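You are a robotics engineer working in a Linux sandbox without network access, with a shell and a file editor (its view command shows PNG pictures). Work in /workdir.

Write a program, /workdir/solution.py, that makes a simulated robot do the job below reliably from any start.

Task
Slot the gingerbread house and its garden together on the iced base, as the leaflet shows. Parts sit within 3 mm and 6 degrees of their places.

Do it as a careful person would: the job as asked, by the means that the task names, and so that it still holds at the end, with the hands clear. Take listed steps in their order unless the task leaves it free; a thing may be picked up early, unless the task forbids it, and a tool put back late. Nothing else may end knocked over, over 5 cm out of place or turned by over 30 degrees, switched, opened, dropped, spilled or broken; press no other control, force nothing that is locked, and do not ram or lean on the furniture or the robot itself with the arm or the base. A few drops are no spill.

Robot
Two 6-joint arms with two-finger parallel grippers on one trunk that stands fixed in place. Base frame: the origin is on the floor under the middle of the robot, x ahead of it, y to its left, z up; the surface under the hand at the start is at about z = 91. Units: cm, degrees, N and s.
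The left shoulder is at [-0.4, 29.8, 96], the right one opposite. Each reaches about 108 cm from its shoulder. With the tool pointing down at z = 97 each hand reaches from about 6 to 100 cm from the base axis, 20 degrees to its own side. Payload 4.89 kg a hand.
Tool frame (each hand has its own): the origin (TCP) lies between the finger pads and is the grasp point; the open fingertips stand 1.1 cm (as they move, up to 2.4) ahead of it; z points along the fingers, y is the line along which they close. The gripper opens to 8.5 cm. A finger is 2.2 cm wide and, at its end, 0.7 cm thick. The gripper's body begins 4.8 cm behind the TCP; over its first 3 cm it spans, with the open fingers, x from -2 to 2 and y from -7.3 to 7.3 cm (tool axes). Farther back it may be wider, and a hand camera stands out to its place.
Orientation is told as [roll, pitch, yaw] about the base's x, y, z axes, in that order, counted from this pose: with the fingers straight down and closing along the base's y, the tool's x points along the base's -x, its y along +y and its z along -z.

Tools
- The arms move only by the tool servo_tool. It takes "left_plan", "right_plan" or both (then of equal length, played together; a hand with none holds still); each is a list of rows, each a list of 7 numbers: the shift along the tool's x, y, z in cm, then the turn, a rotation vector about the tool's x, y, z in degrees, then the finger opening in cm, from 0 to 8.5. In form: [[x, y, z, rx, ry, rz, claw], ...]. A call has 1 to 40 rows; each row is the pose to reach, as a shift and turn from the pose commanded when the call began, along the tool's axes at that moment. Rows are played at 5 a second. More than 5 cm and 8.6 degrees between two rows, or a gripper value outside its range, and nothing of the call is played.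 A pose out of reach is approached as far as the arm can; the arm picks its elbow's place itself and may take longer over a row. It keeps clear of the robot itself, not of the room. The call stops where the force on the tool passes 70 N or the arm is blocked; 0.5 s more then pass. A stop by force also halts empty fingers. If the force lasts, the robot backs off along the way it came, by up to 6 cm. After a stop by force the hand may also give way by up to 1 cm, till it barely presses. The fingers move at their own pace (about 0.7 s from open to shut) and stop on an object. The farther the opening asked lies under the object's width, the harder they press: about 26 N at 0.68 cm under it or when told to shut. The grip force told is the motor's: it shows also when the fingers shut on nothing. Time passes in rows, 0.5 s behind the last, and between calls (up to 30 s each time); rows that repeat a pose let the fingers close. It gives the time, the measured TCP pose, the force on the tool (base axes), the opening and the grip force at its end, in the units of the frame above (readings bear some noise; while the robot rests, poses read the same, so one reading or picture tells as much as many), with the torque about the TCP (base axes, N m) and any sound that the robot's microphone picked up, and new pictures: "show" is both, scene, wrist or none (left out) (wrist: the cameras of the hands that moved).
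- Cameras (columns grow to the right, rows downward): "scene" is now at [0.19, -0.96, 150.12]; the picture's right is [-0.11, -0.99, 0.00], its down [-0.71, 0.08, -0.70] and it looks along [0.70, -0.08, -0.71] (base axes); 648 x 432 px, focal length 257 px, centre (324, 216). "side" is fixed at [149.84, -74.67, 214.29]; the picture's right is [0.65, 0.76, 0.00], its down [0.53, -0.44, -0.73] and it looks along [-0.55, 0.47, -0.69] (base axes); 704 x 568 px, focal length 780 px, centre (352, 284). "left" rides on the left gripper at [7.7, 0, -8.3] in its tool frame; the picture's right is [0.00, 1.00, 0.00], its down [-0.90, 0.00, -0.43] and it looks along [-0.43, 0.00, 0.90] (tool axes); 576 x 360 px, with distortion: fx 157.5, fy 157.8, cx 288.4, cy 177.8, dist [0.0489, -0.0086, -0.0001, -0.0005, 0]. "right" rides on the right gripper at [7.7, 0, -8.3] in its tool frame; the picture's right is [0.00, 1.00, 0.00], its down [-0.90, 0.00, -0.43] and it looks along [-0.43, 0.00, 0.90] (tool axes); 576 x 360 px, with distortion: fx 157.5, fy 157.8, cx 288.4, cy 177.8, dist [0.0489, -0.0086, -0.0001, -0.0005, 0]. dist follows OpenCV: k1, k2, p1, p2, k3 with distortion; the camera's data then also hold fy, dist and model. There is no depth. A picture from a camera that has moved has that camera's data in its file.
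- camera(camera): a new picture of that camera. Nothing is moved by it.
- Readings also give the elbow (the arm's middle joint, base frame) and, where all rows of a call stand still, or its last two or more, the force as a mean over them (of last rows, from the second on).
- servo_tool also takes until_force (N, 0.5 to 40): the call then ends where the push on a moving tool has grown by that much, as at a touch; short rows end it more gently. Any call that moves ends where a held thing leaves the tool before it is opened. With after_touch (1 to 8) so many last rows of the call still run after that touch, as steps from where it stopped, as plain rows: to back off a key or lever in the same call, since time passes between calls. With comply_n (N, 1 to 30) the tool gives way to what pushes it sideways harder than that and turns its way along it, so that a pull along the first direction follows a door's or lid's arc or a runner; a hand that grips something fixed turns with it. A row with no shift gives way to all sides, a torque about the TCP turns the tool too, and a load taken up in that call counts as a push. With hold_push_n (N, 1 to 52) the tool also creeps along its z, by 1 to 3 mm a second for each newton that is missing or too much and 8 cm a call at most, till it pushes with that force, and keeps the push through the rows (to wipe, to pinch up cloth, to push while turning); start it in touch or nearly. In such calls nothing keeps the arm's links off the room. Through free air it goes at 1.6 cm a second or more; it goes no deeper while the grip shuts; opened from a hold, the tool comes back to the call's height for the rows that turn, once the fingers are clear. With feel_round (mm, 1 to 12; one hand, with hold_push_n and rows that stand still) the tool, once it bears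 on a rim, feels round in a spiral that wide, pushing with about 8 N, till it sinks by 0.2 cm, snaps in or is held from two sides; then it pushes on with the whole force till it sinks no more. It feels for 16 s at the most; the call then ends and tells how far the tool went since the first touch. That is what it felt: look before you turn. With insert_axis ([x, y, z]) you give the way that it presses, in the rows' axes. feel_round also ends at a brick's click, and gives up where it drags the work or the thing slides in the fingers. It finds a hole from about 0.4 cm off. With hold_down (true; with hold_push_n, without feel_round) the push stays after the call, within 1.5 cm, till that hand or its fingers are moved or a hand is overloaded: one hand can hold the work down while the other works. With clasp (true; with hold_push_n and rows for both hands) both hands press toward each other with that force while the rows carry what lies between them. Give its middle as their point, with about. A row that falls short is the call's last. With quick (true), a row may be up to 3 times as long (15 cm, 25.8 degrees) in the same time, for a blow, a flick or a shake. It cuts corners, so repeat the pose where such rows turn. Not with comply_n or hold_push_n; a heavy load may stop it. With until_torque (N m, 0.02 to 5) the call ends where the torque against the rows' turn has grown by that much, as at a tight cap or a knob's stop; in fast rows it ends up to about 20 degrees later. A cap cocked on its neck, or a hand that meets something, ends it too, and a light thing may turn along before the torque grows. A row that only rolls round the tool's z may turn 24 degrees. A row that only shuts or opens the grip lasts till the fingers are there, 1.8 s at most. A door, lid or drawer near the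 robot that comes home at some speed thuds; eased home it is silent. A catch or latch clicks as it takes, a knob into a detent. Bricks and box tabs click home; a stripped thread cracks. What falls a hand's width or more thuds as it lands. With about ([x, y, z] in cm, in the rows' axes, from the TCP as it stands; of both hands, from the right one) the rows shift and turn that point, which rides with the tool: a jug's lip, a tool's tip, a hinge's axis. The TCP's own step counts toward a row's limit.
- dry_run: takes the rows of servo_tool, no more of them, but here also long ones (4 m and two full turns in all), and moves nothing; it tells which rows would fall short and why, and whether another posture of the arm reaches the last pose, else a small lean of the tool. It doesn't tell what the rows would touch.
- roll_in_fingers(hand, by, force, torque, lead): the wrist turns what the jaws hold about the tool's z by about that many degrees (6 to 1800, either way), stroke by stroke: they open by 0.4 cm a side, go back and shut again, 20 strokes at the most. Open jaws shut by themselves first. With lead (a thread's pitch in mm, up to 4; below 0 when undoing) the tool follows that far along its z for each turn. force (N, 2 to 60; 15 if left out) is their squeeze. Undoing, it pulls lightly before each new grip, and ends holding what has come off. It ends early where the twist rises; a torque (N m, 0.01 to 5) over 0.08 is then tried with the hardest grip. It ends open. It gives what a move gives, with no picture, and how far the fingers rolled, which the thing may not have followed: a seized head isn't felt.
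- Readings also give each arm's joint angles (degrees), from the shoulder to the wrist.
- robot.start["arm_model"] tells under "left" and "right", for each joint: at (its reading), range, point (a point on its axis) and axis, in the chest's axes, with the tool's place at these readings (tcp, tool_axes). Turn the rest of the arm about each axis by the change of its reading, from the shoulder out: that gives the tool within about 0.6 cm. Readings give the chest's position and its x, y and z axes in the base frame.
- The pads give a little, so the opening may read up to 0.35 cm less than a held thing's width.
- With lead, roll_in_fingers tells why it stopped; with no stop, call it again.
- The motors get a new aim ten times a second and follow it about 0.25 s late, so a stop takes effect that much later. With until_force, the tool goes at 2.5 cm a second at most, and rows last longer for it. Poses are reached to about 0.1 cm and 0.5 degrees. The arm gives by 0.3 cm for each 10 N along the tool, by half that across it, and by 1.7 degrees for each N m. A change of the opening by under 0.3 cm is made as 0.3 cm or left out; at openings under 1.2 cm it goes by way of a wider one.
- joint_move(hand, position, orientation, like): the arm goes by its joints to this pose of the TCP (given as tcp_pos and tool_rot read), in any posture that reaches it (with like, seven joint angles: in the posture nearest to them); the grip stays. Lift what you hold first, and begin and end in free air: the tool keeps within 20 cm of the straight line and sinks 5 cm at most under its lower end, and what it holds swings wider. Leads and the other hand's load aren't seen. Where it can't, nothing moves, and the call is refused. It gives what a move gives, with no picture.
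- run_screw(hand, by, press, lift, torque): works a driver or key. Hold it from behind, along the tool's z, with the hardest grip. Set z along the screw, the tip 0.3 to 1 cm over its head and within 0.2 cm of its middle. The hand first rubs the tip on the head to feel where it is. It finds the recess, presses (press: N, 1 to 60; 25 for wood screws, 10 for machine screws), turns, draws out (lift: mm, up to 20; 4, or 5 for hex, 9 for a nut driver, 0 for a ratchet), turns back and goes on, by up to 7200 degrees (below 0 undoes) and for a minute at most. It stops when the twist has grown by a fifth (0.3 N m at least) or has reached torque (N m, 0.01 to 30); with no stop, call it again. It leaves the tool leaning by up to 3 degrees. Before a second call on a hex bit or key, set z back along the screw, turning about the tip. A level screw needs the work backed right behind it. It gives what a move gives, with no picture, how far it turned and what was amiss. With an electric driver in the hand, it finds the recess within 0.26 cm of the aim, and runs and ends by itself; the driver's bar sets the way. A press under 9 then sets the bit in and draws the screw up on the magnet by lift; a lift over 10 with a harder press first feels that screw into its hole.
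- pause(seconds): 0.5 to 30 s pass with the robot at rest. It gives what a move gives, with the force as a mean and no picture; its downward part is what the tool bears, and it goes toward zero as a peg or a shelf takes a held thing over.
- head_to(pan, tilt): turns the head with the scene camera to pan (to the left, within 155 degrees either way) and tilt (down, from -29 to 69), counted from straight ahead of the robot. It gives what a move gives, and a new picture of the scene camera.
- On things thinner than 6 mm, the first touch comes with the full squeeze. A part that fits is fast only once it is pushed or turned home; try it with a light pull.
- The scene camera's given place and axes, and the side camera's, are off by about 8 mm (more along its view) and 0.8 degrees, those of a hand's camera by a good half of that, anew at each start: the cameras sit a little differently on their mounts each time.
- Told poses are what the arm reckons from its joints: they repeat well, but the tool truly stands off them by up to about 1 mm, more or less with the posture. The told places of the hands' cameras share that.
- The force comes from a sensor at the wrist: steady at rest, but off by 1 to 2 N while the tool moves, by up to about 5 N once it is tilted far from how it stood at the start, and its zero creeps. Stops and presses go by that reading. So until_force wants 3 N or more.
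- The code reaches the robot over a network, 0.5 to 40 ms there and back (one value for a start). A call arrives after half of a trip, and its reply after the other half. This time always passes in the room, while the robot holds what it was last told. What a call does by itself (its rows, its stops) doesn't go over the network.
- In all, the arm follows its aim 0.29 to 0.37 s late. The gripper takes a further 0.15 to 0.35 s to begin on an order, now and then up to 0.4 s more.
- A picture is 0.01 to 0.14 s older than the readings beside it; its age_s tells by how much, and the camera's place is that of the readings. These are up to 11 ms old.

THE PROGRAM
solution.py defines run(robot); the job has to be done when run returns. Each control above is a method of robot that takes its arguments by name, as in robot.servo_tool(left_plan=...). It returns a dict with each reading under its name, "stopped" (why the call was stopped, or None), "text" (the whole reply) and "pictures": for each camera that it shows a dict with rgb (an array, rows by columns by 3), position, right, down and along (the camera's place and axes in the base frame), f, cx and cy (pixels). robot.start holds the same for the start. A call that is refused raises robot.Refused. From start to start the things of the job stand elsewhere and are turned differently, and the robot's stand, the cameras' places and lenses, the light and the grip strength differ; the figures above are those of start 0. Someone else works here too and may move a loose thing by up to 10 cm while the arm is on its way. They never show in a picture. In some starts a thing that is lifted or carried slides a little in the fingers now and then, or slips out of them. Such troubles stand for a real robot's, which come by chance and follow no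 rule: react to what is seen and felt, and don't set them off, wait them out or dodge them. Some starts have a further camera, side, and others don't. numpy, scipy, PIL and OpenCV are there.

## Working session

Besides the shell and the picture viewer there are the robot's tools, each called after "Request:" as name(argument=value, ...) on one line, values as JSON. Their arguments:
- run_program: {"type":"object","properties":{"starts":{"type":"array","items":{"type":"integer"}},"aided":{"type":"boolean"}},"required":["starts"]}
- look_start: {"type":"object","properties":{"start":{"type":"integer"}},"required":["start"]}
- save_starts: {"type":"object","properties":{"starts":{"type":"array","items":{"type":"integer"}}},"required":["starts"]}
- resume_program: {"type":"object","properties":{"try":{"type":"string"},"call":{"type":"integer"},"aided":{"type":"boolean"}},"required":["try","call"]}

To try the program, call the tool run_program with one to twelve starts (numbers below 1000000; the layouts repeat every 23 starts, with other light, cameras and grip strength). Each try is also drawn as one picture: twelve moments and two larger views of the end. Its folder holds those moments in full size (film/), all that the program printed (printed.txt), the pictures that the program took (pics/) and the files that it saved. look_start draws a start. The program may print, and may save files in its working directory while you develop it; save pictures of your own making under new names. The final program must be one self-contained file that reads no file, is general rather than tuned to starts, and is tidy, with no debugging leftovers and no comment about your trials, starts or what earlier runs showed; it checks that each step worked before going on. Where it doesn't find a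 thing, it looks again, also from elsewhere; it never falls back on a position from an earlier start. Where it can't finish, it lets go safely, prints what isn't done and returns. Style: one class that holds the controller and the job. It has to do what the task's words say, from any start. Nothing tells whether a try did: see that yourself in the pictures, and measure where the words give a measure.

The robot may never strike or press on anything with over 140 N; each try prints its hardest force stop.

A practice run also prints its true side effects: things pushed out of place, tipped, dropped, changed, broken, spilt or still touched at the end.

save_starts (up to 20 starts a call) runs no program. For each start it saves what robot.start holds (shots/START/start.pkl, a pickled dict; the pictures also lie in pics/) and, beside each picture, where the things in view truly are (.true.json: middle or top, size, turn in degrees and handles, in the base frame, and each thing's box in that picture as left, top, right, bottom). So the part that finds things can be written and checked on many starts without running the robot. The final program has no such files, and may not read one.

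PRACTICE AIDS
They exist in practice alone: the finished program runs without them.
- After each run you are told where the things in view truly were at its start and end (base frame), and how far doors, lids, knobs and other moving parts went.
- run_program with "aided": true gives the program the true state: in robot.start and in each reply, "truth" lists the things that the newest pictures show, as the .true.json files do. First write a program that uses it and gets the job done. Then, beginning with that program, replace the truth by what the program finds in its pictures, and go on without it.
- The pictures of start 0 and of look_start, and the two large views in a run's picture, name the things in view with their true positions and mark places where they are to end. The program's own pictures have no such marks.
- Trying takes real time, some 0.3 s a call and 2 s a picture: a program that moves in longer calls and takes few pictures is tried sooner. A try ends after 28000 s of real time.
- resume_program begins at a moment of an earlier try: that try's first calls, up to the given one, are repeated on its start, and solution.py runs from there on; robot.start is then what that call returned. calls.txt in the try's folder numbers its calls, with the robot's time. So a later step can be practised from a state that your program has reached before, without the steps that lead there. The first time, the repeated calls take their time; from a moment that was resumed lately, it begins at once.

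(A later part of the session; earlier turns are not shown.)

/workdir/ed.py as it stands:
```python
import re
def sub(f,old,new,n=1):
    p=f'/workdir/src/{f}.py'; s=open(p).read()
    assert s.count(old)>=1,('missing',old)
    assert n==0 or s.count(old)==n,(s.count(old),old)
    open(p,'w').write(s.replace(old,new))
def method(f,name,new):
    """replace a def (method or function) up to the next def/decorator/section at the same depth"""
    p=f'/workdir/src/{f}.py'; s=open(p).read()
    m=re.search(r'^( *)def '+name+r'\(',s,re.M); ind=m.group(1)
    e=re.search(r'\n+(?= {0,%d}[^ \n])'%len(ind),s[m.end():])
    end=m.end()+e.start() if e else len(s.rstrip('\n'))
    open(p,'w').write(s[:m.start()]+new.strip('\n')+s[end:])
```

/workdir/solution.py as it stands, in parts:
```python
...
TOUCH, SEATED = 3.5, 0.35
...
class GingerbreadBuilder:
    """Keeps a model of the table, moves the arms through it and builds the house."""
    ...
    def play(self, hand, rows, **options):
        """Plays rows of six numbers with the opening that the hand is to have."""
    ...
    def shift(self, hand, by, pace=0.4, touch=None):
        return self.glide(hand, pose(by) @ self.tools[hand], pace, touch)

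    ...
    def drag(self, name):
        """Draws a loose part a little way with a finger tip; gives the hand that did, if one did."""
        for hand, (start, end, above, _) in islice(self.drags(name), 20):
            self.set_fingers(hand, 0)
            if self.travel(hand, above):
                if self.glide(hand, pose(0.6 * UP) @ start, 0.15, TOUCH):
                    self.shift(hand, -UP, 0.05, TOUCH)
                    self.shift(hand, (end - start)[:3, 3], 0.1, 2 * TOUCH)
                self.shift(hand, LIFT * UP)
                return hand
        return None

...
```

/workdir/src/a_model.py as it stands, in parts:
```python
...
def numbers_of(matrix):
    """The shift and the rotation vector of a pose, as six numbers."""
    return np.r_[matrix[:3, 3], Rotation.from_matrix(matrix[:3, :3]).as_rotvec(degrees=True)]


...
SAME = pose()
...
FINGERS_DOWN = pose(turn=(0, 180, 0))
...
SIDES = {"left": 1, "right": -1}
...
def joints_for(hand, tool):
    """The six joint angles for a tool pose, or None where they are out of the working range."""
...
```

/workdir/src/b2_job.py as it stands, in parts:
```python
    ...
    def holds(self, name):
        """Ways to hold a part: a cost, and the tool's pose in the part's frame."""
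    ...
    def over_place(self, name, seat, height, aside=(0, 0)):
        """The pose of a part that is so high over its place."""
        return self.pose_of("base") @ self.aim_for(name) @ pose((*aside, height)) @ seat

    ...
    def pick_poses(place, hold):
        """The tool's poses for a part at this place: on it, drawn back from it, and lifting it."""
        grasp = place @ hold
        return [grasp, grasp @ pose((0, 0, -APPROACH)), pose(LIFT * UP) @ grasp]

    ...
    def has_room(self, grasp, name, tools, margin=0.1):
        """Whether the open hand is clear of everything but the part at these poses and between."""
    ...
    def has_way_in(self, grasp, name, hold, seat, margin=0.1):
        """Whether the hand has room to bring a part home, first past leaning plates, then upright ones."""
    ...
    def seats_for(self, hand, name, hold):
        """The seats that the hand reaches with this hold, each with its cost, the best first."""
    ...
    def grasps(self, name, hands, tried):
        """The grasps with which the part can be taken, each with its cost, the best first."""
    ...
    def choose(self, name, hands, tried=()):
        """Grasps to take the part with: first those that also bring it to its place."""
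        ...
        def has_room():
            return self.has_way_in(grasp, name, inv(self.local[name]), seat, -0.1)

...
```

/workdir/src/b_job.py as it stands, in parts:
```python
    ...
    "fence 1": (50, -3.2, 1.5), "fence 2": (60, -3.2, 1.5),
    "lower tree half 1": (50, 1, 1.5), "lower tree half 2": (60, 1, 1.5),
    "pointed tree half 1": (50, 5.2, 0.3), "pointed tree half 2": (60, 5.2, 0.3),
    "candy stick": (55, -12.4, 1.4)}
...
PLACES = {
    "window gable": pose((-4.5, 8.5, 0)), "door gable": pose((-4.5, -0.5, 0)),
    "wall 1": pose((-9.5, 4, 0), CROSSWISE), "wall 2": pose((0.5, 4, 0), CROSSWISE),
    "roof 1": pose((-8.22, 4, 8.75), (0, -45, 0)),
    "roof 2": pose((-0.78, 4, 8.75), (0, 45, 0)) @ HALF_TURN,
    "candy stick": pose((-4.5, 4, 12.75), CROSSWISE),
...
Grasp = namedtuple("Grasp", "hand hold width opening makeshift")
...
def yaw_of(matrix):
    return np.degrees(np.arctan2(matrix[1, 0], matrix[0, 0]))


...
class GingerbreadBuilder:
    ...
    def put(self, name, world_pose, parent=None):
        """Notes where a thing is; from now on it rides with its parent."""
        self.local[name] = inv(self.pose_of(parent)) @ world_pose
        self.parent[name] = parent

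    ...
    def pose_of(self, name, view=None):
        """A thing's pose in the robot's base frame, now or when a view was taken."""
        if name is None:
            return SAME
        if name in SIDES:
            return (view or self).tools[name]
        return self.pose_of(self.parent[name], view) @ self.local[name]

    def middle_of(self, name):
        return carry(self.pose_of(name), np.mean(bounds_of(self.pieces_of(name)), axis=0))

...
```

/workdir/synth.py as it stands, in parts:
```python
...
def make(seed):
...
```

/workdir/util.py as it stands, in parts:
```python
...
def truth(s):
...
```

```bash
cd /workdir && ./mks 052_start87 79 "candy stick" 366 && sed -n 360,370p runs/052_start87/calls.txt | cut -c1-150; cat src/z_debug.py | sed -n 60,100p
```

```text
{'left': 3.6, 'right': 2.4}
360 1240.7 s servo_tool
361 1249.9 s servo_tool
362 1250.9 s servo_tool
363 1258.3 s servo_tool
364 1259.3 s servo_tool
365 1265.1 s servo_tool
366 1266.1 s servo_tool
367 1274.8 s servo_tool
368 1281.5 s servo_tool
369 1282.5 s servo_tool
370 1289.7 s servo_tool
traced('reach_for', lambda s, r, n, g: None if r else 'NO GRASP')
traced('measure_held', lambda s, r, g, n, v, reach: '%s slip %s %s' % (r, numbers_of(s.local[n] @ HOLD[n]), shares(s, [n], v)))
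traced('align', lambda s, r, h, n, w: 'foot %s turn %s F %s' % (carry(inv(w) @ s.pose_of(n), (0, 0, HANDLING[kind_of(n)].foot)) - (0, 0, HANDLING[kind_of(n)].foot), numbers_of(inv(w) @ s.pose_of(n))[3:], s.forces[h]))
traced('lower', lambda s, r, g, n, *a: 'height %.2f F %s grip %.1f' % (r, s.forces[g.hand], s.grips[g.hand]))
traced('set_fingers', lambda s, r, h, o: 'ask %.2f gap %.2f grip %.1f' % (o, s.gaps[h], s.grips[h]) if o not in (2, 1.8, 2.4, 3.6, 2.8, 6.4, 7, 7.6) else None)
traced('let_go', lambda s, r, h, n, *a: where(s, n))
traced('travel', lambda s, r, h, g: None if r else 'FAILED to %s' % g[:3, 3])
traced('look', lambda s, r, h, p, *a, **k: None if r else 'NONE at %s' % np.array(p))
traced('place', lambda s, r, g, n: '%s lean %.0f joints %s' % (s.parent[n] == 'base', angle(s.tools[g.hand][:3, 2], -UP), s.joints[g.hand].round()))
traced('set_down', lambda s, r, h, n, o: where(s, n))
traced('way_in', lambda s, r, n, seat, aside: '%d stages aside %s %s' % (len(r), aside, [where(s, x) for x in SUPPORTS[n]]) if n in SUPPORTS and not any(f.name == 'has_way_in' for f in traceback.extract_stack(limit=6)) else None)
traced('assemble', lambda s, r, n: '==== %s' % r)
traced('inspect', lambda s, r: '%s' % r)
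STATES = {}; RESUME = None
_assemble = GingerbreadBuilder.assemble
def assemble(self, name):
    STATES.setdefault(name, (STATE['calls'], dict(self.local), dict(self.parent), dict(self.tints), dict(self.openings)))
    pickle.dump(STATES, open('states.pkl', 'wb'))
    return _assemble(self, name)
GingerbreadBuilder.assemble = assemble
def resumed(robot):
    name, (calls, local, parent, tints, openings) = pickle.loads(RESUME)
    r = robot.servo_tool(left_plan=[[0] * 6 + [openings['left']]], right_plan=[[0] * 6 + [openings['right']]], show='wrist')
    spy = Spy(robot); spy.start = r; STATE['calls'] = calls + 1
    b = GingerbreadBuilder(spy); b.local, b.parent, b.tints, b.openings = local, parent, tints, openings
    b.survey = lambda: True; todo = list(PLACES)[list(PLACES).index(name):]; inner = b.assemble
    b.assemble = lambda n: inner(n) if n in todo or STATES else True
    return b
for _n in ('survey', 'assemble', 'inspect'):
    def _wrap(inner):
        def outer(self, *a):
            try: return inner(self, *a)
            except Exception: log('EXCEPTION', traceback.format_exc()); raise
        return outer
    setattr(GingerbreadBuilder, _n, _wrap(getattr(GingerbreadBuilder, _n)))
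def run(robot):
    b = resumed(robot) if RESUME else GingerbreadBuilder(Spy(robot))
    try: b.build()
    except Exception: log(traceback.format_exc()); print(traceback.format_exc()[-600:])
    pickle.dump(dict(snaps=SNAPS, start=b.robot.start), open('snaps.pkl', 'wb'))
    print('cpu %.0f' % time.process_time())
```

```bash
cd /workdir && cat src/z_only.py; cat mk; cat > tb.py <<'EOF'
import synth
from synth import *
np.set_printoptions(suppress=True,precision=2,linewidth=170)
for seed,last in ((4,'pointed tree half 2'),(14,'lower tree half 2')):
    b=make(seed)
    for n in PLACES:
        if n==last: break
        b.put(n,b.pose_of('base')@PLACES[n],'base')
    n=last
    print(seed,n,'at',b.pose_of(n)[:3,3],yaw_of(b.pose_of(n)),'place',b.over_place(n,SAME,0)[:3,3],yaw_of(b.over_place(n,SAME,0)))
    g=b.grasps(n,SIDES,())
    for c,q in g:
        ss=b.seats_for(q.hand,n,q.hold)
        print('  %.1f'%c,q.hand,numbers_of(q.hold@inv(FINGERS_DOWN)).round(1),[('%.1f'%m,b.has_way_in(q,n,q.hold,s)) for m,s in ss], b.has_room(q,n,b.pick_poses(b.pose_of(n),q.hold)))
    print(' direct',len(list(b.choose(n,SIDES))),flush=True)
EOF
(timeout 900 python3 tb.py > tb.out 2>&1 &) ; sleep 45; cat tb.out | cut -c1-170 | head -70
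```

```text
ONLY = ['red lollipop', 'yellow lollipop']
_asm = GingerbreadBuilder.assemble
GingerbreadBuilder.assemble = lambda s, n, k: _asm(s, n, 3) or True if n in ONLY else True
GingerbreadBuilder.inspect = lambda s: []
#!/bin/bash
cd /workdir
if [ "$1" = final ]; then cat src/a_model.py src/b_job.py src/b2_job.py src/c_run.py > solution.py
else cat src/a_model.py src/b_job.py src/b2_job.py src/c_run.py src/${1:-z_debug}.py > solution.py; fi
python3 -c "import solution"
4 pointed tree half 2 at [ 89.79 -17.61  92.5 ] -80.27875187809582 place [63.02  1.02 94.6 ] 64.71889031090407
 direct 0
14 lower tree half 2 at [ 81.1  -16.35  93.7 ] -90.18945616787211 place [81.35 15.36 94.6 ] 22.883010890110885
  2.7 right [  0.   -0.    7.9   0.    0.  180. ] [] True
  2.7 right [-0.   0.   7.9  0.   0.   0. ] [] True
  3.3 right [  0.   -0.    8.1   0.    0.  180. ] [] True
  3.3 right [-0.   0.   8.1  0.   0.   0. ] [] True
  3.5 right [  0.2  -0.    8.   15.7  -0.  179.3] [] True
  3.5 right [ 0.2  0.   8.   0.  10.   0. ] [] True
  3.5 right [ -0.2   0.    8.  -15.7   0.  179.3] [] True
  3.6 right [ -0.2   0.    8.    0.  -10.    0. ] [] True
  4.1 right [  0.2  -0.    8.2  15.7  -0.  179.3] [] True
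  4.1 right [ 0.2  0.   8.2  0.  10.   0. ] [] True
  4.2 right [ -0.2   0.    8.2 -15.7   0.  179.3] [] True
  4.2 right [ -0.2   0.    8.2   0.  -10.    0. ] [] True
  4.4 right [  0.3  -0.    8.   31.3  -0.  177.3] [] True
  4.5 right [ 0.3  0.   8.   0.  20.   0. ] [] True
  5.0 right [  0.3  -0.    8.2  31.3  -0.  177.3] [] True
  5.1 right [ 0.3  0.   8.2  0.  20.   0. ] [] True
  5.6 right [ -0.3   0.    8.  -31.3   0.  177.3] [] True
  5.7 right [ 0.6  0.   8.1  0.  30.   0. ] [] True
  5.7 right [  0.6  -0.    8.1  46.6  -0.  173.9] [('4.2', False)] True
  5.7 right [ -0.3   0.    8.    0.  -20.    0. ] [] True
  6.3 right [ 0.6  0.   8.2  0.  30.   0. ] [] True
  6.3 right [ -0.3   0.    8.2 -31.3   0.  177.3] [] True
  6.3 right [  0.6  -0.    8.2  46.6  -0.  173.9] [('4.2', False)] True
  6.4 right [ -0.3   0.    8.2   0.  -20.    0. ] [] True
  7.1 right [ 0.8  0.   8.   0.  40.   0. ] [] True
  7.1 right [  0.8  -0.    8.   61.6  -0.  169.1] [('4.7', False)] True
  7.7 right [ 0.8  0.   8.2  0.  40.   0. ] [] True
  7.7 right [  0.8  -0.    8.2  61.6  -0.  169.1] [('4.7', False)] True
  8.4 left [ -0.8   0.    8.    0.  -40.    0. ] [('4.0', False)] True
  8.6 left [ -0.8   0.    8.  -61.6   0.  169.1] [('4.8', False)] True
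  9.0 left [ -0.8   0.    8.2   0.  -40.    0. ] [('4.0', False)] True
  9.2 left [ -0.8   0.    8.2 -61.6   0.  169.1] [('4.8', False)] True
 direct 0
```

```bash
cd /workdir && cat > tb.py <<'EOF'
import synth
from synth import *
np.set_printoptions(suppress=True,precision=2,linewidth=170)
b=make(4); n='pointed tree half 2'
for m in PLACES:
    if m==n: break
    b.put(m,b.pose_of('base')@PLACES[m],'base')
print([(m,b.middle_of(m)) for m in ('red lollipop','yellow lollipop','leaflet')])
for c,h in b.holds(n):
    T=b.pick_poses(b.pose_of(n),h)
    if c<3 and abs(h[2,3]-10.1)<5: print('%.1f'%c,T[0][:3,2],T[0][:3,0],[joints_for('right',t) is not None for t in T], b.has_room(Grasp('right',h,.8,1.8,False),n,T[:1]))
for s in range(23):
    try: t=util.truth(s)
    except Exception as e: continue
    print(s,end=' ')
    for k in ('pointed tree half 2',):
        print(t[k] if k in t else None,end='')
    print()
    if s>1: break
EOF
timeout 300 python3 tb.py | cut -c1-220 | head -40; cat util.py | head -30
```

```text
[('red lollipop', array([78.68,  4.55, 93.05])), ('yellow lollipop', array([78.22, 14.79, 93.05])), ('leaflet', array([ 97.41,  42.57, 104.25]))]
2.7 [ 0.11 -0.63 -0.77] [-0.13  0.76 -0.64] [False, False, False] False
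2.0 [ 0.08 -0.49 -0.87] [-0.15  0.85 -0.5 ] [False, False, False] False
1.3 [ 0.06 -0.34 -0.94] [-0.16  0.93 -0.34] [False, False, False] False
0.7 [ 0.03 -0.17 -0.98] [-0.17  0.97 -0.17] [False, False, False] False
0.0 [ 0. -0. -1.] [-0.17  0.99 -0.  ] [False, False, False] False
0.7 [-0.03  0.17 -0.98] [-0.17  0.97  0.17] [False, False, False] False
1.3 [-0.06  0.34 -0.94] [-0.16  0.93  0.34] [False, False, False] False
2.0 [-0.08  0.49 -0.87] [-0.15  0.85  0.5 ] [False, False, False] False
2.7 [-0.11  0.63 -0.77] [-0.13  0.76  0.64] [True, False, False] True
2.7 [-0.11  0.63 -0.77] [ 0.13 -0.76 -0.64] [True, False, False] True
2.0 [-0.08  0.49 -0.87] [ 0.15 -0.85 -0.5 ] [False, False, False] False
1.3 [-0.06  0.34 -0.94] [ 0.16 -0.93 -0.34] [False, False, False] False
0.7 [-0.03  0.17 -0.98] [ 0.17 -0.97 -0.17] [False, False, False] False
0.0 [-0.  0. -1.] [ 0.17 -0.99 -0.  ] [False, False, False] False
0.7 [ 0.03 -0.17 -0.98] [ 0.17 -0.97  0.17] [False, False, False] False
1.3 [ 0.06 -0.34 -0.94] [ 0.16 -0.93  0.34] [False, False, False] False
2.0 [ 0.08 -0.49 -0.87] [ 0.15 -0.85  0.5 ] [False, False, False] False
2.7 [ 0.11 -0.63 -0.77] [ 0.13 -0.76  0.64] [False, False, False] False
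2.6 [ 0.08 -0.49 -0.87] [-0.15  0.85 -0.5 ] [False, False, False] False
1.9 [ 0.06 -0.34 -0.94] [-0.16  0.93 -0.34] [False, False, False] False
1.3 [ 0.03 -0.17 -0.98] [-0.17  0.97 -0.17] [False, False, False] False
0.6 [ 0. -0. -1.] [-0.17  0.99 -0.  ] [False, False, False] False
1.3 [-0.03  0.17 -0.98] [-0.17  0.97  0.17] [False, False, False] False
1.9 [-0.06  0.34 -0.94] [-0.16  0.93  0.34] [False, False, False] False
2.6 [-0.08  0.49 -0.87] [-0.15  0.85  0.5 ] [False, False, False] False
2.6 [-0.08  0.49 -0.87] [ 0.15 -0.85 -0.5 ] [False, False, False] False
1.9 [-0.06  0.34 -0.94] [ 0.16 -0.93 -0.34] [False, False, False] False
1.3 [-0.03  0.17 -0.98] [ 0.17 -0.97 -0.17] [False, False, False] False
0.6 [-0.  0. -1.] [ 0.17 -0.99 -0.  ] [False, False, False] False
1.3 [ 0.03 -0.17 -0.98] [ 0.17 -0.97  0.17] [False, False, False] False
1.9 [ 0.06 -0.34 -0.94] [ 0.16 -0.93  0.34] [False, False, False] False
2.6 [ 0.08 -0.49 -0.87] [ 0.15 -0.85  0.5 ] [False, False, False] False
0 None
1 None
2 None
import json,glob,pickle,numpy as np
def truth(s):
    d={}
    out=[]
    seen=set()
    for f in sorted(glob.glob(f'/workdir/shots/{s}/pics/*.true.json')):
        for t in json.load(open(f))['things']:
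            k=(t['name'],tuple(t['centre']))
            if k not in seen:
                seen.add(k); out.append(t)
    return sorted(out,key=lambda t:t['name'])
def start(s): return pickle.load(open(f'/workdir/shots/{s}/start.pkl','rb'))
import cv2
def load(run): 
    d=glob.glob(f'/workdir/runs/{run}*')[0]
    return {l['name']:l for l in pickle.load(open(d+'/log.pkl','rb'))}
def proj(p,X):
    d=np.atleast_2d(X)-p['position']
    x=d@p['right']/(d@p['along']); y=d@p['down']/(d@p['along'])
    if 'dist' in p:
        k1,k2,p1,p2,k3=p['dist']; r2=x*x+y*y; k=1+k1*r2+k2*r2**2+k3*r2**3
        x,y=x*k+2*p1*x*y+p2*(r2+2*x*x),y*k+p1*(r2+2*y*y)+2*p2*x*y
    return np.stack([p['cx']+p['f']*x,p['cy']+p.get('fy',p['f'])*y],-1)
def ortho(p,O,U,V,ur,vr,s=40,grid=True,gain=1.0):
    u=np.arange(ur[0],ur[1],1/s); v=np.arange(vr[1],vr[0],-1/s)
    X=np.array(O)+u[None,:,None]*np.array(U)+v[:,None,None]*np.array(V)
    uv=proj(p,X.reshape(-1,3)).reshape(len(v),len(u),2).astype(np.float32)-0.5
    im=cv2.remap(np.ascontiguousarray(p['rgb'][:,:,::-1]),uv[...,0],uv[...,1],cv2.INTER_CUBIC)
    im=np.clip(im*float(gain),0,255).astype(np.uint8)
    if grid:
```

```bash
cd /workdir && cat >> solution.py <<'EOF'
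_asm2 = GingerbreadBuilder.assemble
GingerbreadBuilder.assemble = lambda s, n: _asm2(s, n) if n == 'candy stick' else True
GingerbreadBuilder.inspect = lambda s: []
EOF
echo ok
```

```text
ok
```

Request:
resume_program(try="052_start87", call=366, aided=true)

```text
start 87: the program ran to its end; ended at 1786 s after 112 calls; force stops 0; side effects: none; picture: runs/053_start87/film.png
truly, at the start (base frame, cm): iced base middle [56.8, 12.1, 93.4], turned 11.0 degrees; window gable middle [81.9, 37.4, 99.1], turned -93.0 degrees; door gable middle [77.5, 37.6, 99.1], turned -93.0 degrees; gingerbread wall middle [73.0, 37.9, 95.5], turned -93.0 degrees; gingerbread roof middle [50.1, 39.2, 93.3], turned -156.0 degrees; gingerbread wall middle [68.5, 38.2, 95.5], turned -93.0 degrees; gingerbread roof middle [45.1, -14.8, 93.1], turned 154.0 degrees; candy stick middle [61.9, -16.6, 93.6], turned -3.0 degrees; lower tree half middle [75.6, -12.3, 96.9], turned -93.0 degrees; lower tree half middle [75.0, -22.3, 96.9], turned -93.0 degrees; pointed tree half middle [79.8, -12.6, 97.4], turned -93.0 degrees; pointed tree half middle [79.2, -22.6, 97.4], turned -93.0 degrees; gingerbread fence middle [71.4, -12.1, 94.8], turned -93.0 degrees; gingerbread fence middle [70.8, -22.1, 94.8], turned -93.0 degrees; red lollipop middle [80.3, 12.0, 93.0], turned -99.0 degrees; yellow lollipop middle [84.2, 4.4, 92.5], turned -85.0 degrees
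truly, at the end (base frame, cm): iced base middle [56.8, 12.1, 93.4], turned 11.0 degrees; window gable middle [50.7, 19.6, 100.0], turned 11.0 degrees; door gable middle [52.4, 10.8, 100.0], turned 11.0 degrees; gingerbread wall middle [56.5, 16.1, 97.6], turned 101.0 degrees; gingerbread roof middle [55.9, 16.2, 104.0], turned 11.0 degrees; gingerbread wall middle [46.6, 14.3, 97.6], turned 101.0 degrees; gingerbread roof middle [47.2, 14.2, 104.0], turned -169.0 degrees; candy stick middle [63.8, -13.4, 92.8], turned 176.0 degrees; lower tree half middle [75.6, -12.3, 96.9], turned -93.0 degrees; lower tree half middle [75.0, -22.3, 96.9], turned -93.0 degrees; pointed tree half middle [79.8, -12.6, 97.4], turned -93.0 degrees; pointed tree half middle [79.2, -22.6, 97.4], turned -93.0 degrees; gingerbread fence middle [71.4, -12.1, 94.8], turned -93.0 degrees; gingerbread fence middle [70.8, -22.1, 94.8], turned -93.0 degrees; red lollipop middle [80.3, 12.0, 93.0], turned -99.0 degrees; yellow lollipop middle [84.2, 4.4, 92.5], turned -85.0 degrees
Not done: candy stick, lower tree half 1, lower tree half 2, pointed tree half 1, pointed tree half 2, red lollipop, yellow lollipop, fence 1, fence 2
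cpu 84
```

```bash
cd /workdir && ls runs/053_start87 | head; cat lg; cut -c1-200 runs/053_start87/log.txt | head -70
```

```text
calls.txt
film
film.png
log.txt
pics
printed.txt
snaps.pkl
solution.py
states.pkl
#!/bin/bash
# lg RUN from to
awk -v a=${2:-0} -v b=${3:-99999} '$1>=a && $1<=b' runs/$1/log.txt | grep -v "recognise_base.* True\|STOP.*touch\|  scan#" | sed 's/  */ /g; s/\[ /[/g; s/^ *\([0-9]*\) [0-9.]*/\1/' | cut -c1-150
373 1285.2    scan#0 candy stick 0.29 mid [ 63.81 -13.37  92.5 ] yaw 87.0 tilt 0.0 
373 1285.2   recognise#1 candy stick True mid [ 63.78 -13.37  92.88] yaw 85.5 tilt 3.1 [0.64, 0.57, 0.63] 
374 1291.1   reach_for candy stick NO GRASP 
375 1301.5    set_fingers right ask 0.00 gap 0.00 grip 18.2 
378 1316.6    STOP stopped in row 19 (right hand): touch; the commanded pose now lies on the row's line, as far along as the tool got
381 1335.8   drag candy stick right F [-0.31 -0.57 -1.71] (7s)
387 1350.7    scan#2 candy stick 0.32 mid [ 63.78 -12.97  92.5 ] yaw 84.0 tilt 0.0 
387 1350.7   recognise#3 candy stick True mid [ 63.8  -13.36  92.84] yaw 85.6 tilt 1.0 [0.62, 0.61, 0.69] 
388 1356.5   reach_for candy stick NO GRASP 
388 1356.5    set_fingers right ask 0.00 gap 0.00 grip 17.2 
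391 1378.5    STOP stopped in row 17 (right hand): touch; the commanded pose now lies on the row's line, as far along as the tool got
394 1397.5   drag candy stick right F [ 0.32 -1.23 -1.78] (6s)
400 1412.2    scan#4 candy stick 0.33 mid [ 63.8  -12.96  92.5 ] yaw 84.0 tilt 0.0 
400 1412.2   recognise#5 candy stick True mid [ 63.76 -13.37  92.84] yaw 85.7 tilt 2.0 [0.64, 0.61, 0.65] 
401 1418.1   reach_for candy stick NO GRASP 
401 1418.1    set_fingers right ask 0.00 gap 0.00 grip 17.8 
404 1440.8    STOP stopped in row 17 (right hand): touch; the commanded pose now lies on the row's line, as far along as the tool got
407 1460.0   drag candy stick right F [-0.16 -0.59 -1.3 ] (7s)
413 1475.2    scan#6 candy stick 0.33 mid [ 63.76 -12.97  92.5 ] yaw 84.0 tilt 0.0 
413 1475.2   recognise#7 candy stick True mid [ 63.76 -13.37  92.83] yaw 85.7 tilt 5.2 [0.7, 0.58, 0.69] 
414 1481.0   reach_for candy stick NO GRASP 
414 1481.0    set_fingers right ask 0.00 gap 0.00 grip 17.5 
417 1503.0    STOP stopped in row 16 (right hand): touch; the commanded pose now lies on the row's line, as far along as the tool got
420 1522.0   drag candy stick right F [ 0.72 -0.77 -0.86] (7s)
426 1537.2    scan#8 candy stick 0.32 mid [ 63.76 -12.97  92.5 ] yaw 84.0 tilt 0.0 
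426 1537.2   recognise#9 candy stick True mid [ 63.75 -13.36  92.88] yaw 85.7 tilt 4.5 [0.62, 0.62, 0.62] 
427 1543.1   reach_for candy stick NO GRASP 
427 1543.1    set_fingers right ask 0.00 gap 0.00 grip 17.8 
430 1566.0    STOP stopped in row 17 (right hand): touch; the commanded pose now lies on the row's line, as far along as the tool got
433 1585.2   drag candy stick right F [ 0.77 -0.5  -1.22] (7s)
439 1600.6    scan#10 candy stick 0.33 mid [ 63.75 -12.96  92.5 ] yaw 87.0 tilt 0.0 
439 1600.6   recognise#11 candy stick True mid [ 63.76 -13.36  92.85] yaw 85.6 tilt 3.2 [0.65, 0.6, 0.61] 
440 1606.5   reach_for candy stick NO GRASP 
440 1606.5    set_fingers right ask 0.00 gap 0.00 grip 17.4 
443 1629.5    STOP stopped in row 14 (right hand): touch; the commanded pose now lies on the row's line, as far along as the tool got
446 1648.5   drag candy stick right F [ 0.07  0.15 -1.56] (8s)
452 1664.2    scan#12 candy stick 0.32 mid [ 63.76 -12.96  92.5 ] yaw 84.0 tilt 0.0 
452 1664.2   recognise#13 candy stick True mid [ 63.77 -13.37  92.85] yaw 85.7 tilt 3.7 [0.67, 0.61, 0.64] 
453 1670.1   reach_for candy stick NO GRASP 
453 1670.1    set_fingers right ask 0.00 gap 0.00 grip 17.7 
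456 1693.7    STOP stopped in row 19 (right hand): touch; the commanded pose now lies on the row's line, as far along as the tool got
459 1712.7   drag candy stick right F [ 1.21 -0.51 -0.68] (7s)
465 1728.3    scan#14 candy stick 0.32 mid [ 63.77 -12.97  92.5 ] yaw 84.0 tilt 0.0 
465 1728.3   recognise#15 candy stick True mid [ 63.75 -13.38  92.84] yaw 85.7 tilt 2.4 [0.6, 0.61, 0.69] 
466 1734.2   reach_for candy stick NO GRASP 
466 1734.2    set_fingers right ask 0.00 gap 0.00 grip 18.0 
469 1757.2    STOP stopped in row 17 (right hand): touch; the commanded pose now lies on the row's line, as far along as the tool got
470 1758.7    STOP stopped in row 5 (right hand): touch; the commanded pose now lies on the row's line, as far along as the tool got
471 1761.3   drag candy stick right F [-0.08  0.13 -0.57] (7s)
477 1780.3    scan#16 candy stick 0.33 mid [ 63.75 -12.98  92.5 ] yaw 87.0 tilt 0.0 
477 1780.3   recognise#17 candy stick True mid [ 63.77 -13.38  92.86] yaw 85.7 tilt 15.3 [0.68, 0.57, 0.64] 
477 1780.3  assemble candy stick ==== False (83s)
```

```bash
cd /workdir && sed -n '/    def play/,/    def clearance/p' src/b_job.py | head -90; sed -n '/^def joints_for/,/^def /p' src/a_model.py; grep -n "LIMITS\|FOREARM\|UPPER" src/a_model.py | head
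```

```text
    def play(self, hand, rows, **options):
        """Plays rows of six numbers with the opening that the hand is to have."""
        plan = [[*map(float, row), float(self.openings[hand])] for row in rows]
        try:
            reply = self.robot.servo_tool(**{hand + "_plan": plan}, **options)
        except self.robot.Refused as refusal:
            return {"stopped": str(refusal)}
        self.read(reply)
        return reply

    def set_fingers(self, hand, opening):
        if opening != self.openings[hand]:
            self.openings[hand] = opening
            self.play(hand, np.zeros((6, 6)))

    def glide(self, hand, goal, pace=0.4, touch=None):
        """Moves the tool straight to the goal, so far a row; tells whether nothing stopped it."""
        for _ in range(6):
            move = numbers_of(inv(self.tools[hand]) @ goal)
            count = int(max(norm(move[:3]) / pace, norm(move[3:]) / 3)) + 1
            rows = [np.round(move * k / count / STEPS) * STEPS for k in range(1, min(count, 38) + 1)]
            if self.play(hand, rows + rows[-1:] * 2, **({"until_force": touch} if touch else {}))["stopped"]:
                return False
            if count <= 38:
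                return True
        return False

    def shift(self, hand, by, pace=0.4, touch=None):
        return self.glide(hand, pose(by) @ self.tools[hand], pace, touch)

    @staticmethod
    def leg(hand, start, end):
        """Joint angles from start to end, one set for each row, setting off and ending gently."""
        tools = [arm_at(hand, joints)[0] for joints in np.linspace(start, end, 9)]
        steps = np.array([numbers_of(inv(a) @ b) for a, b in zip(tools, tools[1:])])
        rows = 8 * max(norm(steps[:, :3], axis=1).max() / 4.2, norm(steps[:, 3:], axis=1).max() / 7.4,
                       np.abs(end - start).max() / 8 / 9)
        count = int(rows * np.pi / 2) + 2
        return [start + (end - start) * (1 - np.cos(np.pi * k / count)) / 2
                for k in range(1, count + 1)]

    @staticmethod
    def withdrawn(hand, tool, back, rise):
        """Joint angles for the tool so far back and higher; if need be drawn in, or else leaning."""
        inward = unit((shoulder_of(hand) - tool[:3, 3]) * (1, 1, 0))
        tool = pose(rise * UP) @ tool @ pose((0, 0, -back))
        axis = np.cross(UP, inward) @ tool[:3, :3]
        for tools in ((pose(way * inward) @ tool for way in range(0, back + rise + 1, 2)),
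                      (tool @ pose(turn=lean * axis) for lean in range(0, 31, 5))):
            postures = (joints_for(hand, tool) for tool in tools)
            yield from islice((joints for joints in postures if joints is not None), 1)

    def route(self, hand, goal):
        """Rows of joint angles that lead to the goal clear of everything, or None."""
        start, first, last = self.tools[hand], self.joints[hand], joints_for(hand, goal)
        if last is None:
            return None
        load = self.load_of(hand)
        gap = self.gaps[hand] if load else self.openings[hand]
        ends = [(tool[:3, 3], self.clearance(hand, joints, gap, 1.5, load=load))
                for tool, joints in ((start, first), (goal, last))]
        stops = [joints for tool in (start, goal) for way in WAYS_OUT
                 for joints in self.withdrawn(hand, tool, *way)]
        stops = np.array([first, last, *np.unique(stops, axis=0)])
        chance = np.random.default_rng(0)
        detours = [chance.choice(stops, (40, 2)).mean(1) + chance.normal(size=(40, 3)) @ DETOURS,
                   chance.choice(stops, 30) + chance.normal(size=(30, 3)) @ DETOURS / 3]
        stops = np.vstack([stops, np.clip(np.vstack(detours), *JOINT_RANGE.T)])
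        lengths = cdist(stops * JOINT_WEIGHTS, stops * JOINT_WEIGHTS) + 8

        def is_clear(joints):
            tcp = arm_at(hand, joints)[0][:3, 3]
            needs = [(norm(tcp - at), room - 0.1) for at, room in ends]
            need = min(2.5, *(max(room, min(room, 0) + 0.12 * way) for way, room in needs))
            return self.clearance(hand, joints, gap, need, load=load) >= need

        @lru_cache(maxsize=None)
        def is_open(a, b):
            way = norm(arm_at(hand, stops[a])[0][:3, 3] - arm_at(hand, stops[b])[0][:3, 3])
            count = int(max(way / 1.5, np.abs(stops[a] - stops[b]).max() / 6)) + 2
            return all(map(is_clear, chance.permutation(np.linspace(stops[a], stops[b], count + 1))))

        for attempt in range(250):
            if attempt == 1:
                lengths[:, [not is_clear(joints) for joints in stops]] = np.inf
            before = dijkstra(lengths, indices=0, return_predecessors=True)[1]
            path = [1]
            while path[0] > 0:
                path.insert(0, before[path[0]])
            if path[0] < 0:
def joints_for(hand, tool):
    """The six joint angles for a tool pose, or None where they are out of the working range."""
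    x, _, z, tcp = mirrored(tool, hand)[:3].T
    wrist = tcp - HAND_LENGTH * z - SHOULDER
    if norm(wrist[:2]) < 1.5 * SIDE_STEP:
        return None
    swing = np.arctan2(wrist[1], wrist[0]) - np.arcsin(SIDE_STEP / norm(wrist[:2]))
    ahead = np.array([np.cos(swing), np.sin(swing), 0])
    aside = np.array([-ahead[1], ahead[0], 0])
    link = unit(np.cross(z, aside))
    end = wrist - WRIST_STEP * link
    out, up = end @ ahead, end[2]
    cosine = (out ** 2 + up ** 2 - UPPER_ARM ** 2 - FOREARM ** 2) / (2 * UPPER_ARM * FOREARM)
    elbow = np.arccos(np.clip(cosine, -1, 1))
    lift = np.arctan2(out, up) - np.arctan2(FOREARM * np.sin(elbow), UPPER_ARM + FOREARM * cosine)
    pitch = lift + elbow + np.arctan2(link[2], link @ ahead)
    roll = np.arctan2(np.cross(-link, x) @ z, -link @ x)
    joints = np.degrees([swing, lift, elbow, pitch, np.arccos(z @ aside), roll])
    return joints if np.all((joints > JOINT_RANGE[:, 0]) & (joints < JOINT_RANGE[:, 1])) else None


def arm_at(hand, joints):
222:UPPER_ARM, FOREARM, SIDE_STEP, WRIST_STEP, HAND_LENGTH = 42.5, 39.2, 13.4, 10.0, 24.21
287:    cosine = (out ** 2 + up ** 2 - UPPER_ARM ** 2 - FOREARM ** 2) / (2 * UPPER_ARM * FOREARM)
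289:    lift = np.arctan2(out, up) - np.arctan2(FOREARM * np.sin(elbow), UPPER_ARM + FOREARM * cosine)
303:    bend = SHOULDER + UPPER_ARM * upper
304:    end = bend + FOREARM * fore
```

```bash
cd /workdir && grep -l "drag .*lollipop\|drag .*fence\|drag .*tree\|drag .*wall\|drag .*roof\|drag .*gable" runs/*/log.txt | head -20; cat > e1.py <<'EOF'
from ed import *
sub('b2_job','''                    self.shift(hand, (end - start)[:3, 3], 0.1, 2 * TOUCH)
''','''                    rows = np.linspace(np.zeros(6), numbers_of(inv(start) @ end), 40)
                    self.play(hand, rows, hold_push_n=4, until_force=3 * TOUCH)
''')
EOF
python3 e1.py; ./mks 052_start87 79 "candy stick" 366; cat >> solution.py <<'EOF'
_asm2 = GingerbreadBuilder.assemble
GingerbreadBuilder.assemble = lambda s, n: _asm2(s, n) if n == 'candy stick' else True
GingerbreadBuilder.inspect = lambda s: []
ATTEMPTS = 4
EOF
```

```text
runs/035_start15/log.txt
runs/036_start2/log.txt
runs/040_start24/log.txt
runs/040_start28/log.txt
runs/041_start48/log.txt
runs/042_start68/log.txt
runs/042_start70/log.txt
runs/042_start74/log.txt
runs/045_start91/log.txt
runs/052_start900058/log.txt
runs/052_start93/log.txt
runs/052_start94/log.txt
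runs/052_start97/log.txt
{'left': 3.6, 'right': 2.4}
```

Request:
resume_program(try="052_start87", call=366, aided=true)

```text
start 87: the program ran to its end; ended at 1541 s after 57 calls; force stops 0; side effects: none; picture: runs/054_start87/film.png
truly, at the start (base frame, cm): iced base middle [56.8, 12.1, 93.4], turned 11.0 degrees; window gable middle [81.9, 37.4, 99.1], turned -93.0 degrees; door gable middle [77.5, 37.6, 99.1], turned -93.0 degrees; gingerbread wall middle [73.0, 37.9, 95.5], turned -93.0 degrees; gingerbread roof middle [50.1, 39.2, 93.3], turned -156.0 degrees; gingerbread wall middle [68.5, 38.2, 95.5], turned -93.0 degrees; gingerbread roof middle [45.1, -14.8, 93.1], turned 154.0 degrees; candy stick middle [61.9, -16.6, 93.6], turned -3.0 degrees; lower tree half middle [75.6, -12.3, 96.9], turned -93.0 degrees; lower tree half middle [75.0, -22.3, 96.9], turned -93.0 degrees; pointed tree half middle [79.8, -12.6, 97.4], turned -93.0 degrees; pointed tree half middle [79.2, -22.6, 97.4], turned -93.0 degrees; gingerbread fence middle [71.4, -12.1, 94.8], turned -93.0 degrees; gingerbread fence middle [70.8, -22.1, 94.8], turned -93.0 degrees; red lollipop middle [80.3, 12.0, 93.0], turned -99.0 degrees; yellow lollipop middle [84.2, 4.4, 92.5], turned -85.0 degrees
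truly, at the end (base frame, cm): iced base middle [56.8, 12.1, 93.4], turned 11.0 degrees; window gable middle [50.7, 19.6, 100.0], turned 11.0 degrees; door gable middle [52.4, 10.8, 100.0], turned 11.0 degrees; gingerbread wall middle [56.5, 16.1, 97.6], turned 101.0 degrees; gingerbread roof middle [55.9, 16.2, 104.0], turned 11.0 degrees; gingerbread wall middle [46.6, 14.3, 97.6], turned 101.0 degrees; gingerbread roof middle [47.2, 14.2, 104.0], turned -169.0 degrees; candy stick middle [63.9, -12.4, 92.8], turned 176.0 degrees; lower tree half middle [75.6, -12.3, 96.9], turned -93.0 degrees; lower tree half middle [75.0, -22.3, 96.9], turned -93.0 degrees; pointed tree half middle [79.8, -12.6, 97.4], turned -93.0 degrees; pointed tree half middle [79.2, -22.6, 97.4], turned -93.0 degrees; gingerbread fence middle [71.4, -12.1, 94.8], turned -93.0 degrees; gingerbread fence middle [70.8, -22.1, 94.8], turned -93.0 degrees; red lollipop middle [80.3, 12.0, 93.0], turned -99.0 degrees; yellow lollipop middle [84.2, 4.4, 92.5], turned -85.0 degrees
Not done: candy stick, lower tree half 1, lower tree half 2, pointed tree half 1, pointed tree half 2, red lollipop, yellow lollipop, fence 1, fence 2
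cpu 67
```

```bash
cd /workdir && cut -c1-220 runs/054_start87/log.txt | grep -v "scan#" | head -50
```

```text
373 1285.2   recognise#1 candy stick True mid [ 63.76 -13.36  92.88] yaw 85.7 tilt 6.0 [0.6, 0.54, 0.64] 
374 1291.1   reach_for candy stick NO GRASP 
375 1301.5    set_fingers right ask 0.00 gap 0.00 grip 17.7 
378 1315.5    STOP stopped in row 14 (right hand): touch; the commanded pose now lies on the row's line, as far along as the tool got
380 1326.7   drag candy stick right F [ 0.18 -0.29 -0.47] (7s)
386 1342.1   recognise#3 candy stick True mid [ 63.81 -13.09  92.86] yaw 86.2 tilt 4.6 [0.66, 0.66, 0.48] 
387 1348.0   reach_for candy stick NO GRASP 
387 1348.0    set_fingers right ask 0.00 gap 0.00 grip 17.7 
390 1379.3    STOP stopped in row 20 (right hand): touch; the commanded pose now lies on the row's line, as far along as the tool got
392 1390.7   drag candy stick right F [ 0.47 -0.48 -0.81] (15s)
398 1406.3   recognise#5 candy stick True mid [ 63.84 -12.88  92.87] yaw 86.3 tilt 3.1 [0.72, 0.58, 0.72] 
399 1412.3   reach_for candy stick NO GRASP 
399 1412.3    set_fingers right ask 0.00 gap 0.00 grip 17.5 
402 1444.9    STOP stopped in row 20 (right hand): touch; the commanded pose now lies on the row's line, as far along as the tool got
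404 1456.3   drag candy stick right F [ 0.72 -0.33 -0.2 ] (16s)
410 1471.8   recognise#7 candy stick True mid [ 63.89 -12.65  92.83] yaw 86.3 tilt 4.1 [0.66, 0.58, 0.65] 
411 1477.8   reach_for candy stick NO GRASP 
411 1477.8    set_fingers right ask 0.00 gap 0.00 grip 17.5 
414 1507.8    STOP stopped in row 17 (right hand): touch; the commanded pose now lies on the row's line, as far along as the tool got
416 1519.2   drag candy stick right F [ 0.64 -0.22 -1.34] (14s)
422 1534.8   recognise#9 candy stick True mid [ 63.85 -12.37  92.83] yaw 86.5 tilt 9.2 [0.69, 0.69, 0.65] 
422 1534.8  assemble candy stick ==== False (67s)
```

```bash
cd /workdir && grep -h " drag " runs/04*/log.txt runs/052*/log.txt runs/03[56]*/log.txt | awk '{print $4,$5}' | sort | uniq -c; grep -h -B3 -A4 " drag [^ry]" runs/04*/log.txt runs/052_start9*/log.txt runs/03[56]*/log.txt | grep "drag\|recognise" | cut -c1-130 | head -20; grep -B6 -A8 "NO GRASP" runs/052_start97/log.txt | grep -v "scan#\|set_fingers" | cut -c1-170 | head -30
```

```text
      7 candy stick
     11 red lollipop
      2 roof 1
      5 yellow lollipop
454 1622.7   travel right FAILED to [ 52.3  -47.1  132.69] 
460 1647.0   recognise#96 pointed tree half 1 True off rack [-0.03  0.01  0.02  0.07 -0.04 -0.01] [0.93, 0.82, 0.8] 
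460 1647.0   travel left FAILED to [ 52.3   47.1  132.69] 
460 1647.0   travel right FAILED to [ 52.3  -47.1  132.69] 
460 1647.0   travel left FAILED to [ 52.3   47.1  132.69] 
460 1647.0   travel right FAILED to [ 52.3  -47.1  132.69] 
460 1647.0   reach_for pointed tree half 1 NO GRASP 
460 1647.0    travel right FAILED to [ 52.3  -47.1  132.69] 
460 1647.0    travel left FAILED to [ 52.3   47.1  132.69] 
460 1647.0    travel right FAILED to [ 52.3  -47.1  132.69] 
460 1647.0    travel left FAILED to [ 52.3   47.1  132.69] 
460 1647.0    travel right FAILED to [ 52.3  -47.1  132.69] 
462 1668.7     travel left FAILED to [ 69.31   9.72 100.97] 
462 1668.7     travel left FAILED to [ 71.96   4.12 101.77] 
462 1668.7     travel left FAILED to [ 72.65  11.94 105.43] 
--
548 2012.9    recognise_base#111 True mid [52.1   9.54 93.38] yaw -82.2 tilt 0.1 [0.99, 1.0, 1.0] 
548 2012.9   recognise#112 pointed tree half 2 True off place [-0.05 -0.04  0.05 -0.19  0.06  0.11] [0.83, 0.88, 0.85] 
548 2012.9  assemble pointed tree half 2 ==== True (17s)
554 2033.8    find_stick#114 red lollipop 1.95 [0.58 0.63 0.75] mid [ 59.62 -11.16  93.11] yaw 41.4 tilt 81.7 
554 2033.8   recognise#115 red lollipop True mid [ 59.62 -11.16  93.11] yaw 41.4 tilt 81.7 [0.77, 0.63, 0.92] 
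555 2039.7   reach_for red lollipop NO GRASP 
559 2061.4    STOP stopped in row 22 (right hand): touch; the commanded pose now lies on the row's line, as far along as the tool got
561 2072.3   drag red lollipop right F [-0.28  0.03 -0.47] (4s)
567 2091.4    find_stick#117 red lollipop 2.00 [0.64 0.61 0.75] mid [ 59.11 -10.86  93.14] yaw 41.1 tilt 81.8 
567 2091.4   recognise#118 red lollipop True mid [ 59.11 -10.86  93.14] yaw 41.1 tilt 81.8 [1.0, 0.84, 0.89] 
568 2097.4   reach_for red lollipop NO GRASP 
571 2118.6    STOP stopped in row 21 (right hand): touch; the commanded pose now lies on the row's line, as far along as the tool got
573 2129.3   drag red lollipop right F [-0.2   0.01 -0.36] (6s)
580 2151.1    find_stick#120 red lollipop 1.83 [0.62 0.56 0.66] mid [ 57.9  -10.14  93.16] yaw 42.1 tilt 83.9 
```

```bash
cd /workdir && awk '$1>=436 && $1<=480' runs/052_start97/log.txt | grep -v "scan#" | sed 's/  */ /g' | cut -c1-170 | uniq | head -70; grep -l " drag roof" runs/*/log.txt; sed -n '/    def clearance/,/    def play/p' src/b_job.py; sed -n '/    def travel/,/    def viewpoints/p' src/b_job.py
```

```text
440 1574.6 recognise_base#90 True mid [52.1 9.57 93.44] yaw -82.1 tilt 0.2 [1.0, 0.97, 0.85] 
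440 1574.6 measure_held#91 lower tree half 2 True slip [ 0.01 0. -0.07 -0.11 0.11 0.04] [0.67, 0.67, 0.76] 
443 1581.9 recognise_base#92 True mid [52.11 9.58 93.44] yaw -81.9 tilt 0.3 [0.96, 0.91] 
443 1581.9 measure_held#93 lower tree half 2 True slip [-0.03 0. -0.04 -0.1 -0.05 0.04] [0.84, 0.78] 
443 1581.9 align right lower tree half 2 foot [-0.04 -0.01 -0.01] turn [-0.26 0.09 -0.01] F [-0.19 0.16 0.85] 
444 1590.2 lower lower tree half 2 height -0.03 F [-0.03 0.14 1.68] grip 4.5 
448 1598.1 let_go lower tree half 2 base off place [-0.07 -0.01 -0.03 -0.26 0.09 -0.01] 
448 1598.1 place lower tree half 2 True lean 0 joints [ 31. 13. 86. 99. 90. -67.] (13s)
448 1598.1 travel left FAILED to [ 52.3 47.1 132.69] 
448 1598.1 travel right FAILED to [ 52.3 -47.1 132.69] 
448 1598.1 travel left FAILED to [ 52.3 47.1 132.69] 
448 1598.1 travel right FAILED to [ 52.3 -47.1 132.69] 
454 1622.7 recognise_base#94 True mid [52.13 9.54 93.48] yaw -82.2 tilt 0.4 [1.0, 0.99, 0.99] 
454 1622.7 recognise#95 lower tree half 2 True off place [ 0. -0.02 0. -0.06 0.01 0.13] [0.96, 1.0, 0.93] 
454 1622.7 assemble lower tree half 2 ==== True (25s)
454 1622.7 travel left FAILED to [ 52.3 47.1 132.69] 
454 1622.7 travel right FAILED to [ 52.3 -47.1 132.69] 
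454 1622.7 travel left FAILED to [ 52.3 47.1 132.69] 
454 1622.7 travel right FAILED to [ 52.3 -47.1 132.69] 
460 1647.0 recognise#96 pointed tree half 1 True off rack [-0.03 0.01 0.02 0.07 -0.04 -0.01] [0.93, 0.82, 0.8] 
460 1647.0 travel left FAILED to [ 52.3 47.1 132.69] 
460 1647.0 travel right FAILED to [ 52.3 -47.1 132.69] 
460 1647.0 travel left FAILED to [ 52.3 47.1 132.69] 
460 1647.0 travel right FAILED to [ 52.3 -47.1 132.69] 
460 1647.0 reach_for pointed tree half 1 NO GRASP 
460 1647.0 travel right FAILED to [ 52.3 -47.1 132.69] 
460 1647.0 travel left FAILED to [ 52.3 47.1 132.69] 
460 1647.0 travel right FAILED to [ 52.3 -47.1 132.69] 
460 1647.0 travel left FAILED to [ 52.3 47.1 132.69] 
460 1647.0 travel right FAILED to [ 52.3 -47.1 132.69] 
462 1668.7 travel left FAILED to [ 69.31 9.72 100.97] 
462 1668.7 travel left FAILED to [ 71.96 4.12 101.77] 
462 1668.7 travel left FAILED to [ 72.65 11.94 105.43] 
462 1668.7 look left NONE at [58.86 0.84 97.78] (5s)
462 1668.7 travel left FAILED to [ 68.86 5.92 113.47] 
462 1668.7 travel left FAILED to [ 71.03 10.19 109.46] 
462 1668.7 travel left FAILED to [ 68.55 15.08 106.45] 
462 1668.7 travel left FAILED to [ 69.31 9.72 100.97] 
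462 1668.7 travel left FAILED to [71.58 6.69 99.26] 
462 1668.7 travel left FAILED to [ 70.18 7.59 111.86] 
462 1668.7 travel left FAILED to [ 71.79 11.53 107.29] 
462 1668.7 travel left FAILED to [ 67.68 10.67 111.84] 
462 1668.7 look left NONE at [58.86 0.84 97.78] (12s)
462 1668.7 recognise_base#97 True mid [51.9 9.57 93.57] yaw -82.1 tilt 0.5 [1.0] 
462 1668.7 recognise#98 lower tree half 1 True off place [ 0.03 -0.01 -0.03 -0.42 -0.12 -0.12] [0.75] 
462 1668.7 assemble lower tree half 1 ==== True (26s)
462 1668.7 travel left FAILED to [ 52.3 47.1 132.69] 
472 1728.7 recognise#99 pointed tree half 1 True off rack [-0.01 0.04 -0.01 0.05 -0.05 0.06] [0.71, 0.88, 0.97] 
479 1755.6 set_fingers right ask 0.60 gap 0.80 grip 4.1 
479 1755.6 take pointed tree half 1 right True gap 0.80 grip 4.1 lean 0 joints [13. 40. 53. 93. 90. 92.] F [0.07 0.09 0.47] 
runs/035_start15/log.txt
    def clearance(self, hand, joints, gap, limit, ignore=(), load=(), other_joints=None):
        """How near the arm, and the points of a load (tool frame), come to anything else."""
        tool, arm = arm_at(hand, joints)
        other_tool, other_arm = arm_at(
            other(hand), self.joints[other(hand)] if other_joints is None else other_joints)
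        balls = np.vstack([gripper_points(round(gap, 1)), *[np.c_[p, np.zeros(len(p))] for p in load]])
        points = np.vstack([carry(tool, balls[:, :3]), arm[:, :3]])
        radii = np.r_[balls[:, 3], arm[:, 3]]
        for name in [*self.local, other(hand)]:
            if name not in ignore and self.parent.get(name) != hand and self.pieces_of(name):
                at = other_tool if name in SIDES else self.pose_of(name)
                limit = distance_to(self.pieces_of(name), carry(inv(at), points), radii, limit)
        return min(limit, (cdist(points, other_arm[:, :3]).min(1) - radii).min() - ARM_RADIUS - 2)

    # ------------------------------------------------------------ moving

    def read(self, reply):
        self.joints = {hand: np.delete(reply[hand + "_joint angles"], 2) for hand in SIDES}
        for hand in SIDES:
            turn = Rotation.from_euler("xyz", reply[hand + "_tool_rot"], degrees=True)
            self.tools[hand] = pose(reply[hand + "_tcp_pos"],
                                    turn.as_rotvec(degrees=True)) @ FINGERS_DOWN
            self.gaps[hand], self.grips[hand] = reply[hand + "_finger_gap"], reply[hand + "_grip_force"]
            self.forces[hand] = np.array(reply.get(hand + "_mean force")
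                                         or reply[hand + "_contact_force"])

    def play(self, hand, rows, **options):
    def travel(self, hand, goal):
        """Takes the tool to the goal through free air; tells whether it got there."""
        route = self.route(hand, goal)
        if route is None:
            return False
        tools = [arm_at(hand, joints)[0] for joints in route]
        while tools:
            rows = []
            while tools and len(rows) < 40 and not (rows and norm(rows[-1][3:]) > 140):
                end = tools.pop(0)
                rows.append(numbers_of(inv(self.tools[hand]) @ end))
            stopped = self.play(hand, rows)["stopped"]
            miss = numbers_of(inv(self.tools[hand]) @ end)
            if stopped or norm(miss[:3]) > 0.7 or norm(miss[3:]) > 2:
                return False
        return True

    def park(self, *hands):
        """Takes these hands, or both, out of the way; one may have to wait for the other."""
        for hand in hands or (*SIDES, *SIDES):
            rest = arm_at(hand, AT_REST)[0]
            if norm(self.tools[hand][:3, 3] - rest[:3, 3]) > 1:
                self.travel(hand, rest)

    def make_way_for(self, hand):
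        self.park(other(hand))
        if norm(self.joints[other(hand)] - AT_REST) > 5:
            self.park()

    # ------------------------------------------------------------ taking pictures

    @staticmethod
    def told_pose(picture):
        return from_axes(picture["position"], picture["along"], picture["down"])

    def view_from(self, camera, picture):
        image = picture["rgb"].astype(np.float32)
        return SimpleNamespace(camera=camera + " camera", lens=picture, image=image,
                               tools=dict(self.tools), gaps=dict(self.gaps))

    def snap(self, hand):
        reply = self.play(hand, np.zeros((2, 6)), show="wrist")
        return self.view_from(hand, reply["pictures"][hand])

    def overview(self):
        """A view of the whole table by the scene camera, which is on the robot's head or else fixed."""
        self.park()
        try:
            reply = self.robot.head_to(pan=0, tilt=42)
        except self.robot.Refused:
            reply = self.play("left", np.zeros((2, 6)), show="scene")
        self.read(reply)
        self.put("scene camera", self.told_pose(reply["pictures"]["scene"]))
        return self.view_from("scene", reply["pictures"]["scene"])

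    def viewpoints(self, hand, point, offsets, roll=None, clear_to=4, postures=()):
```

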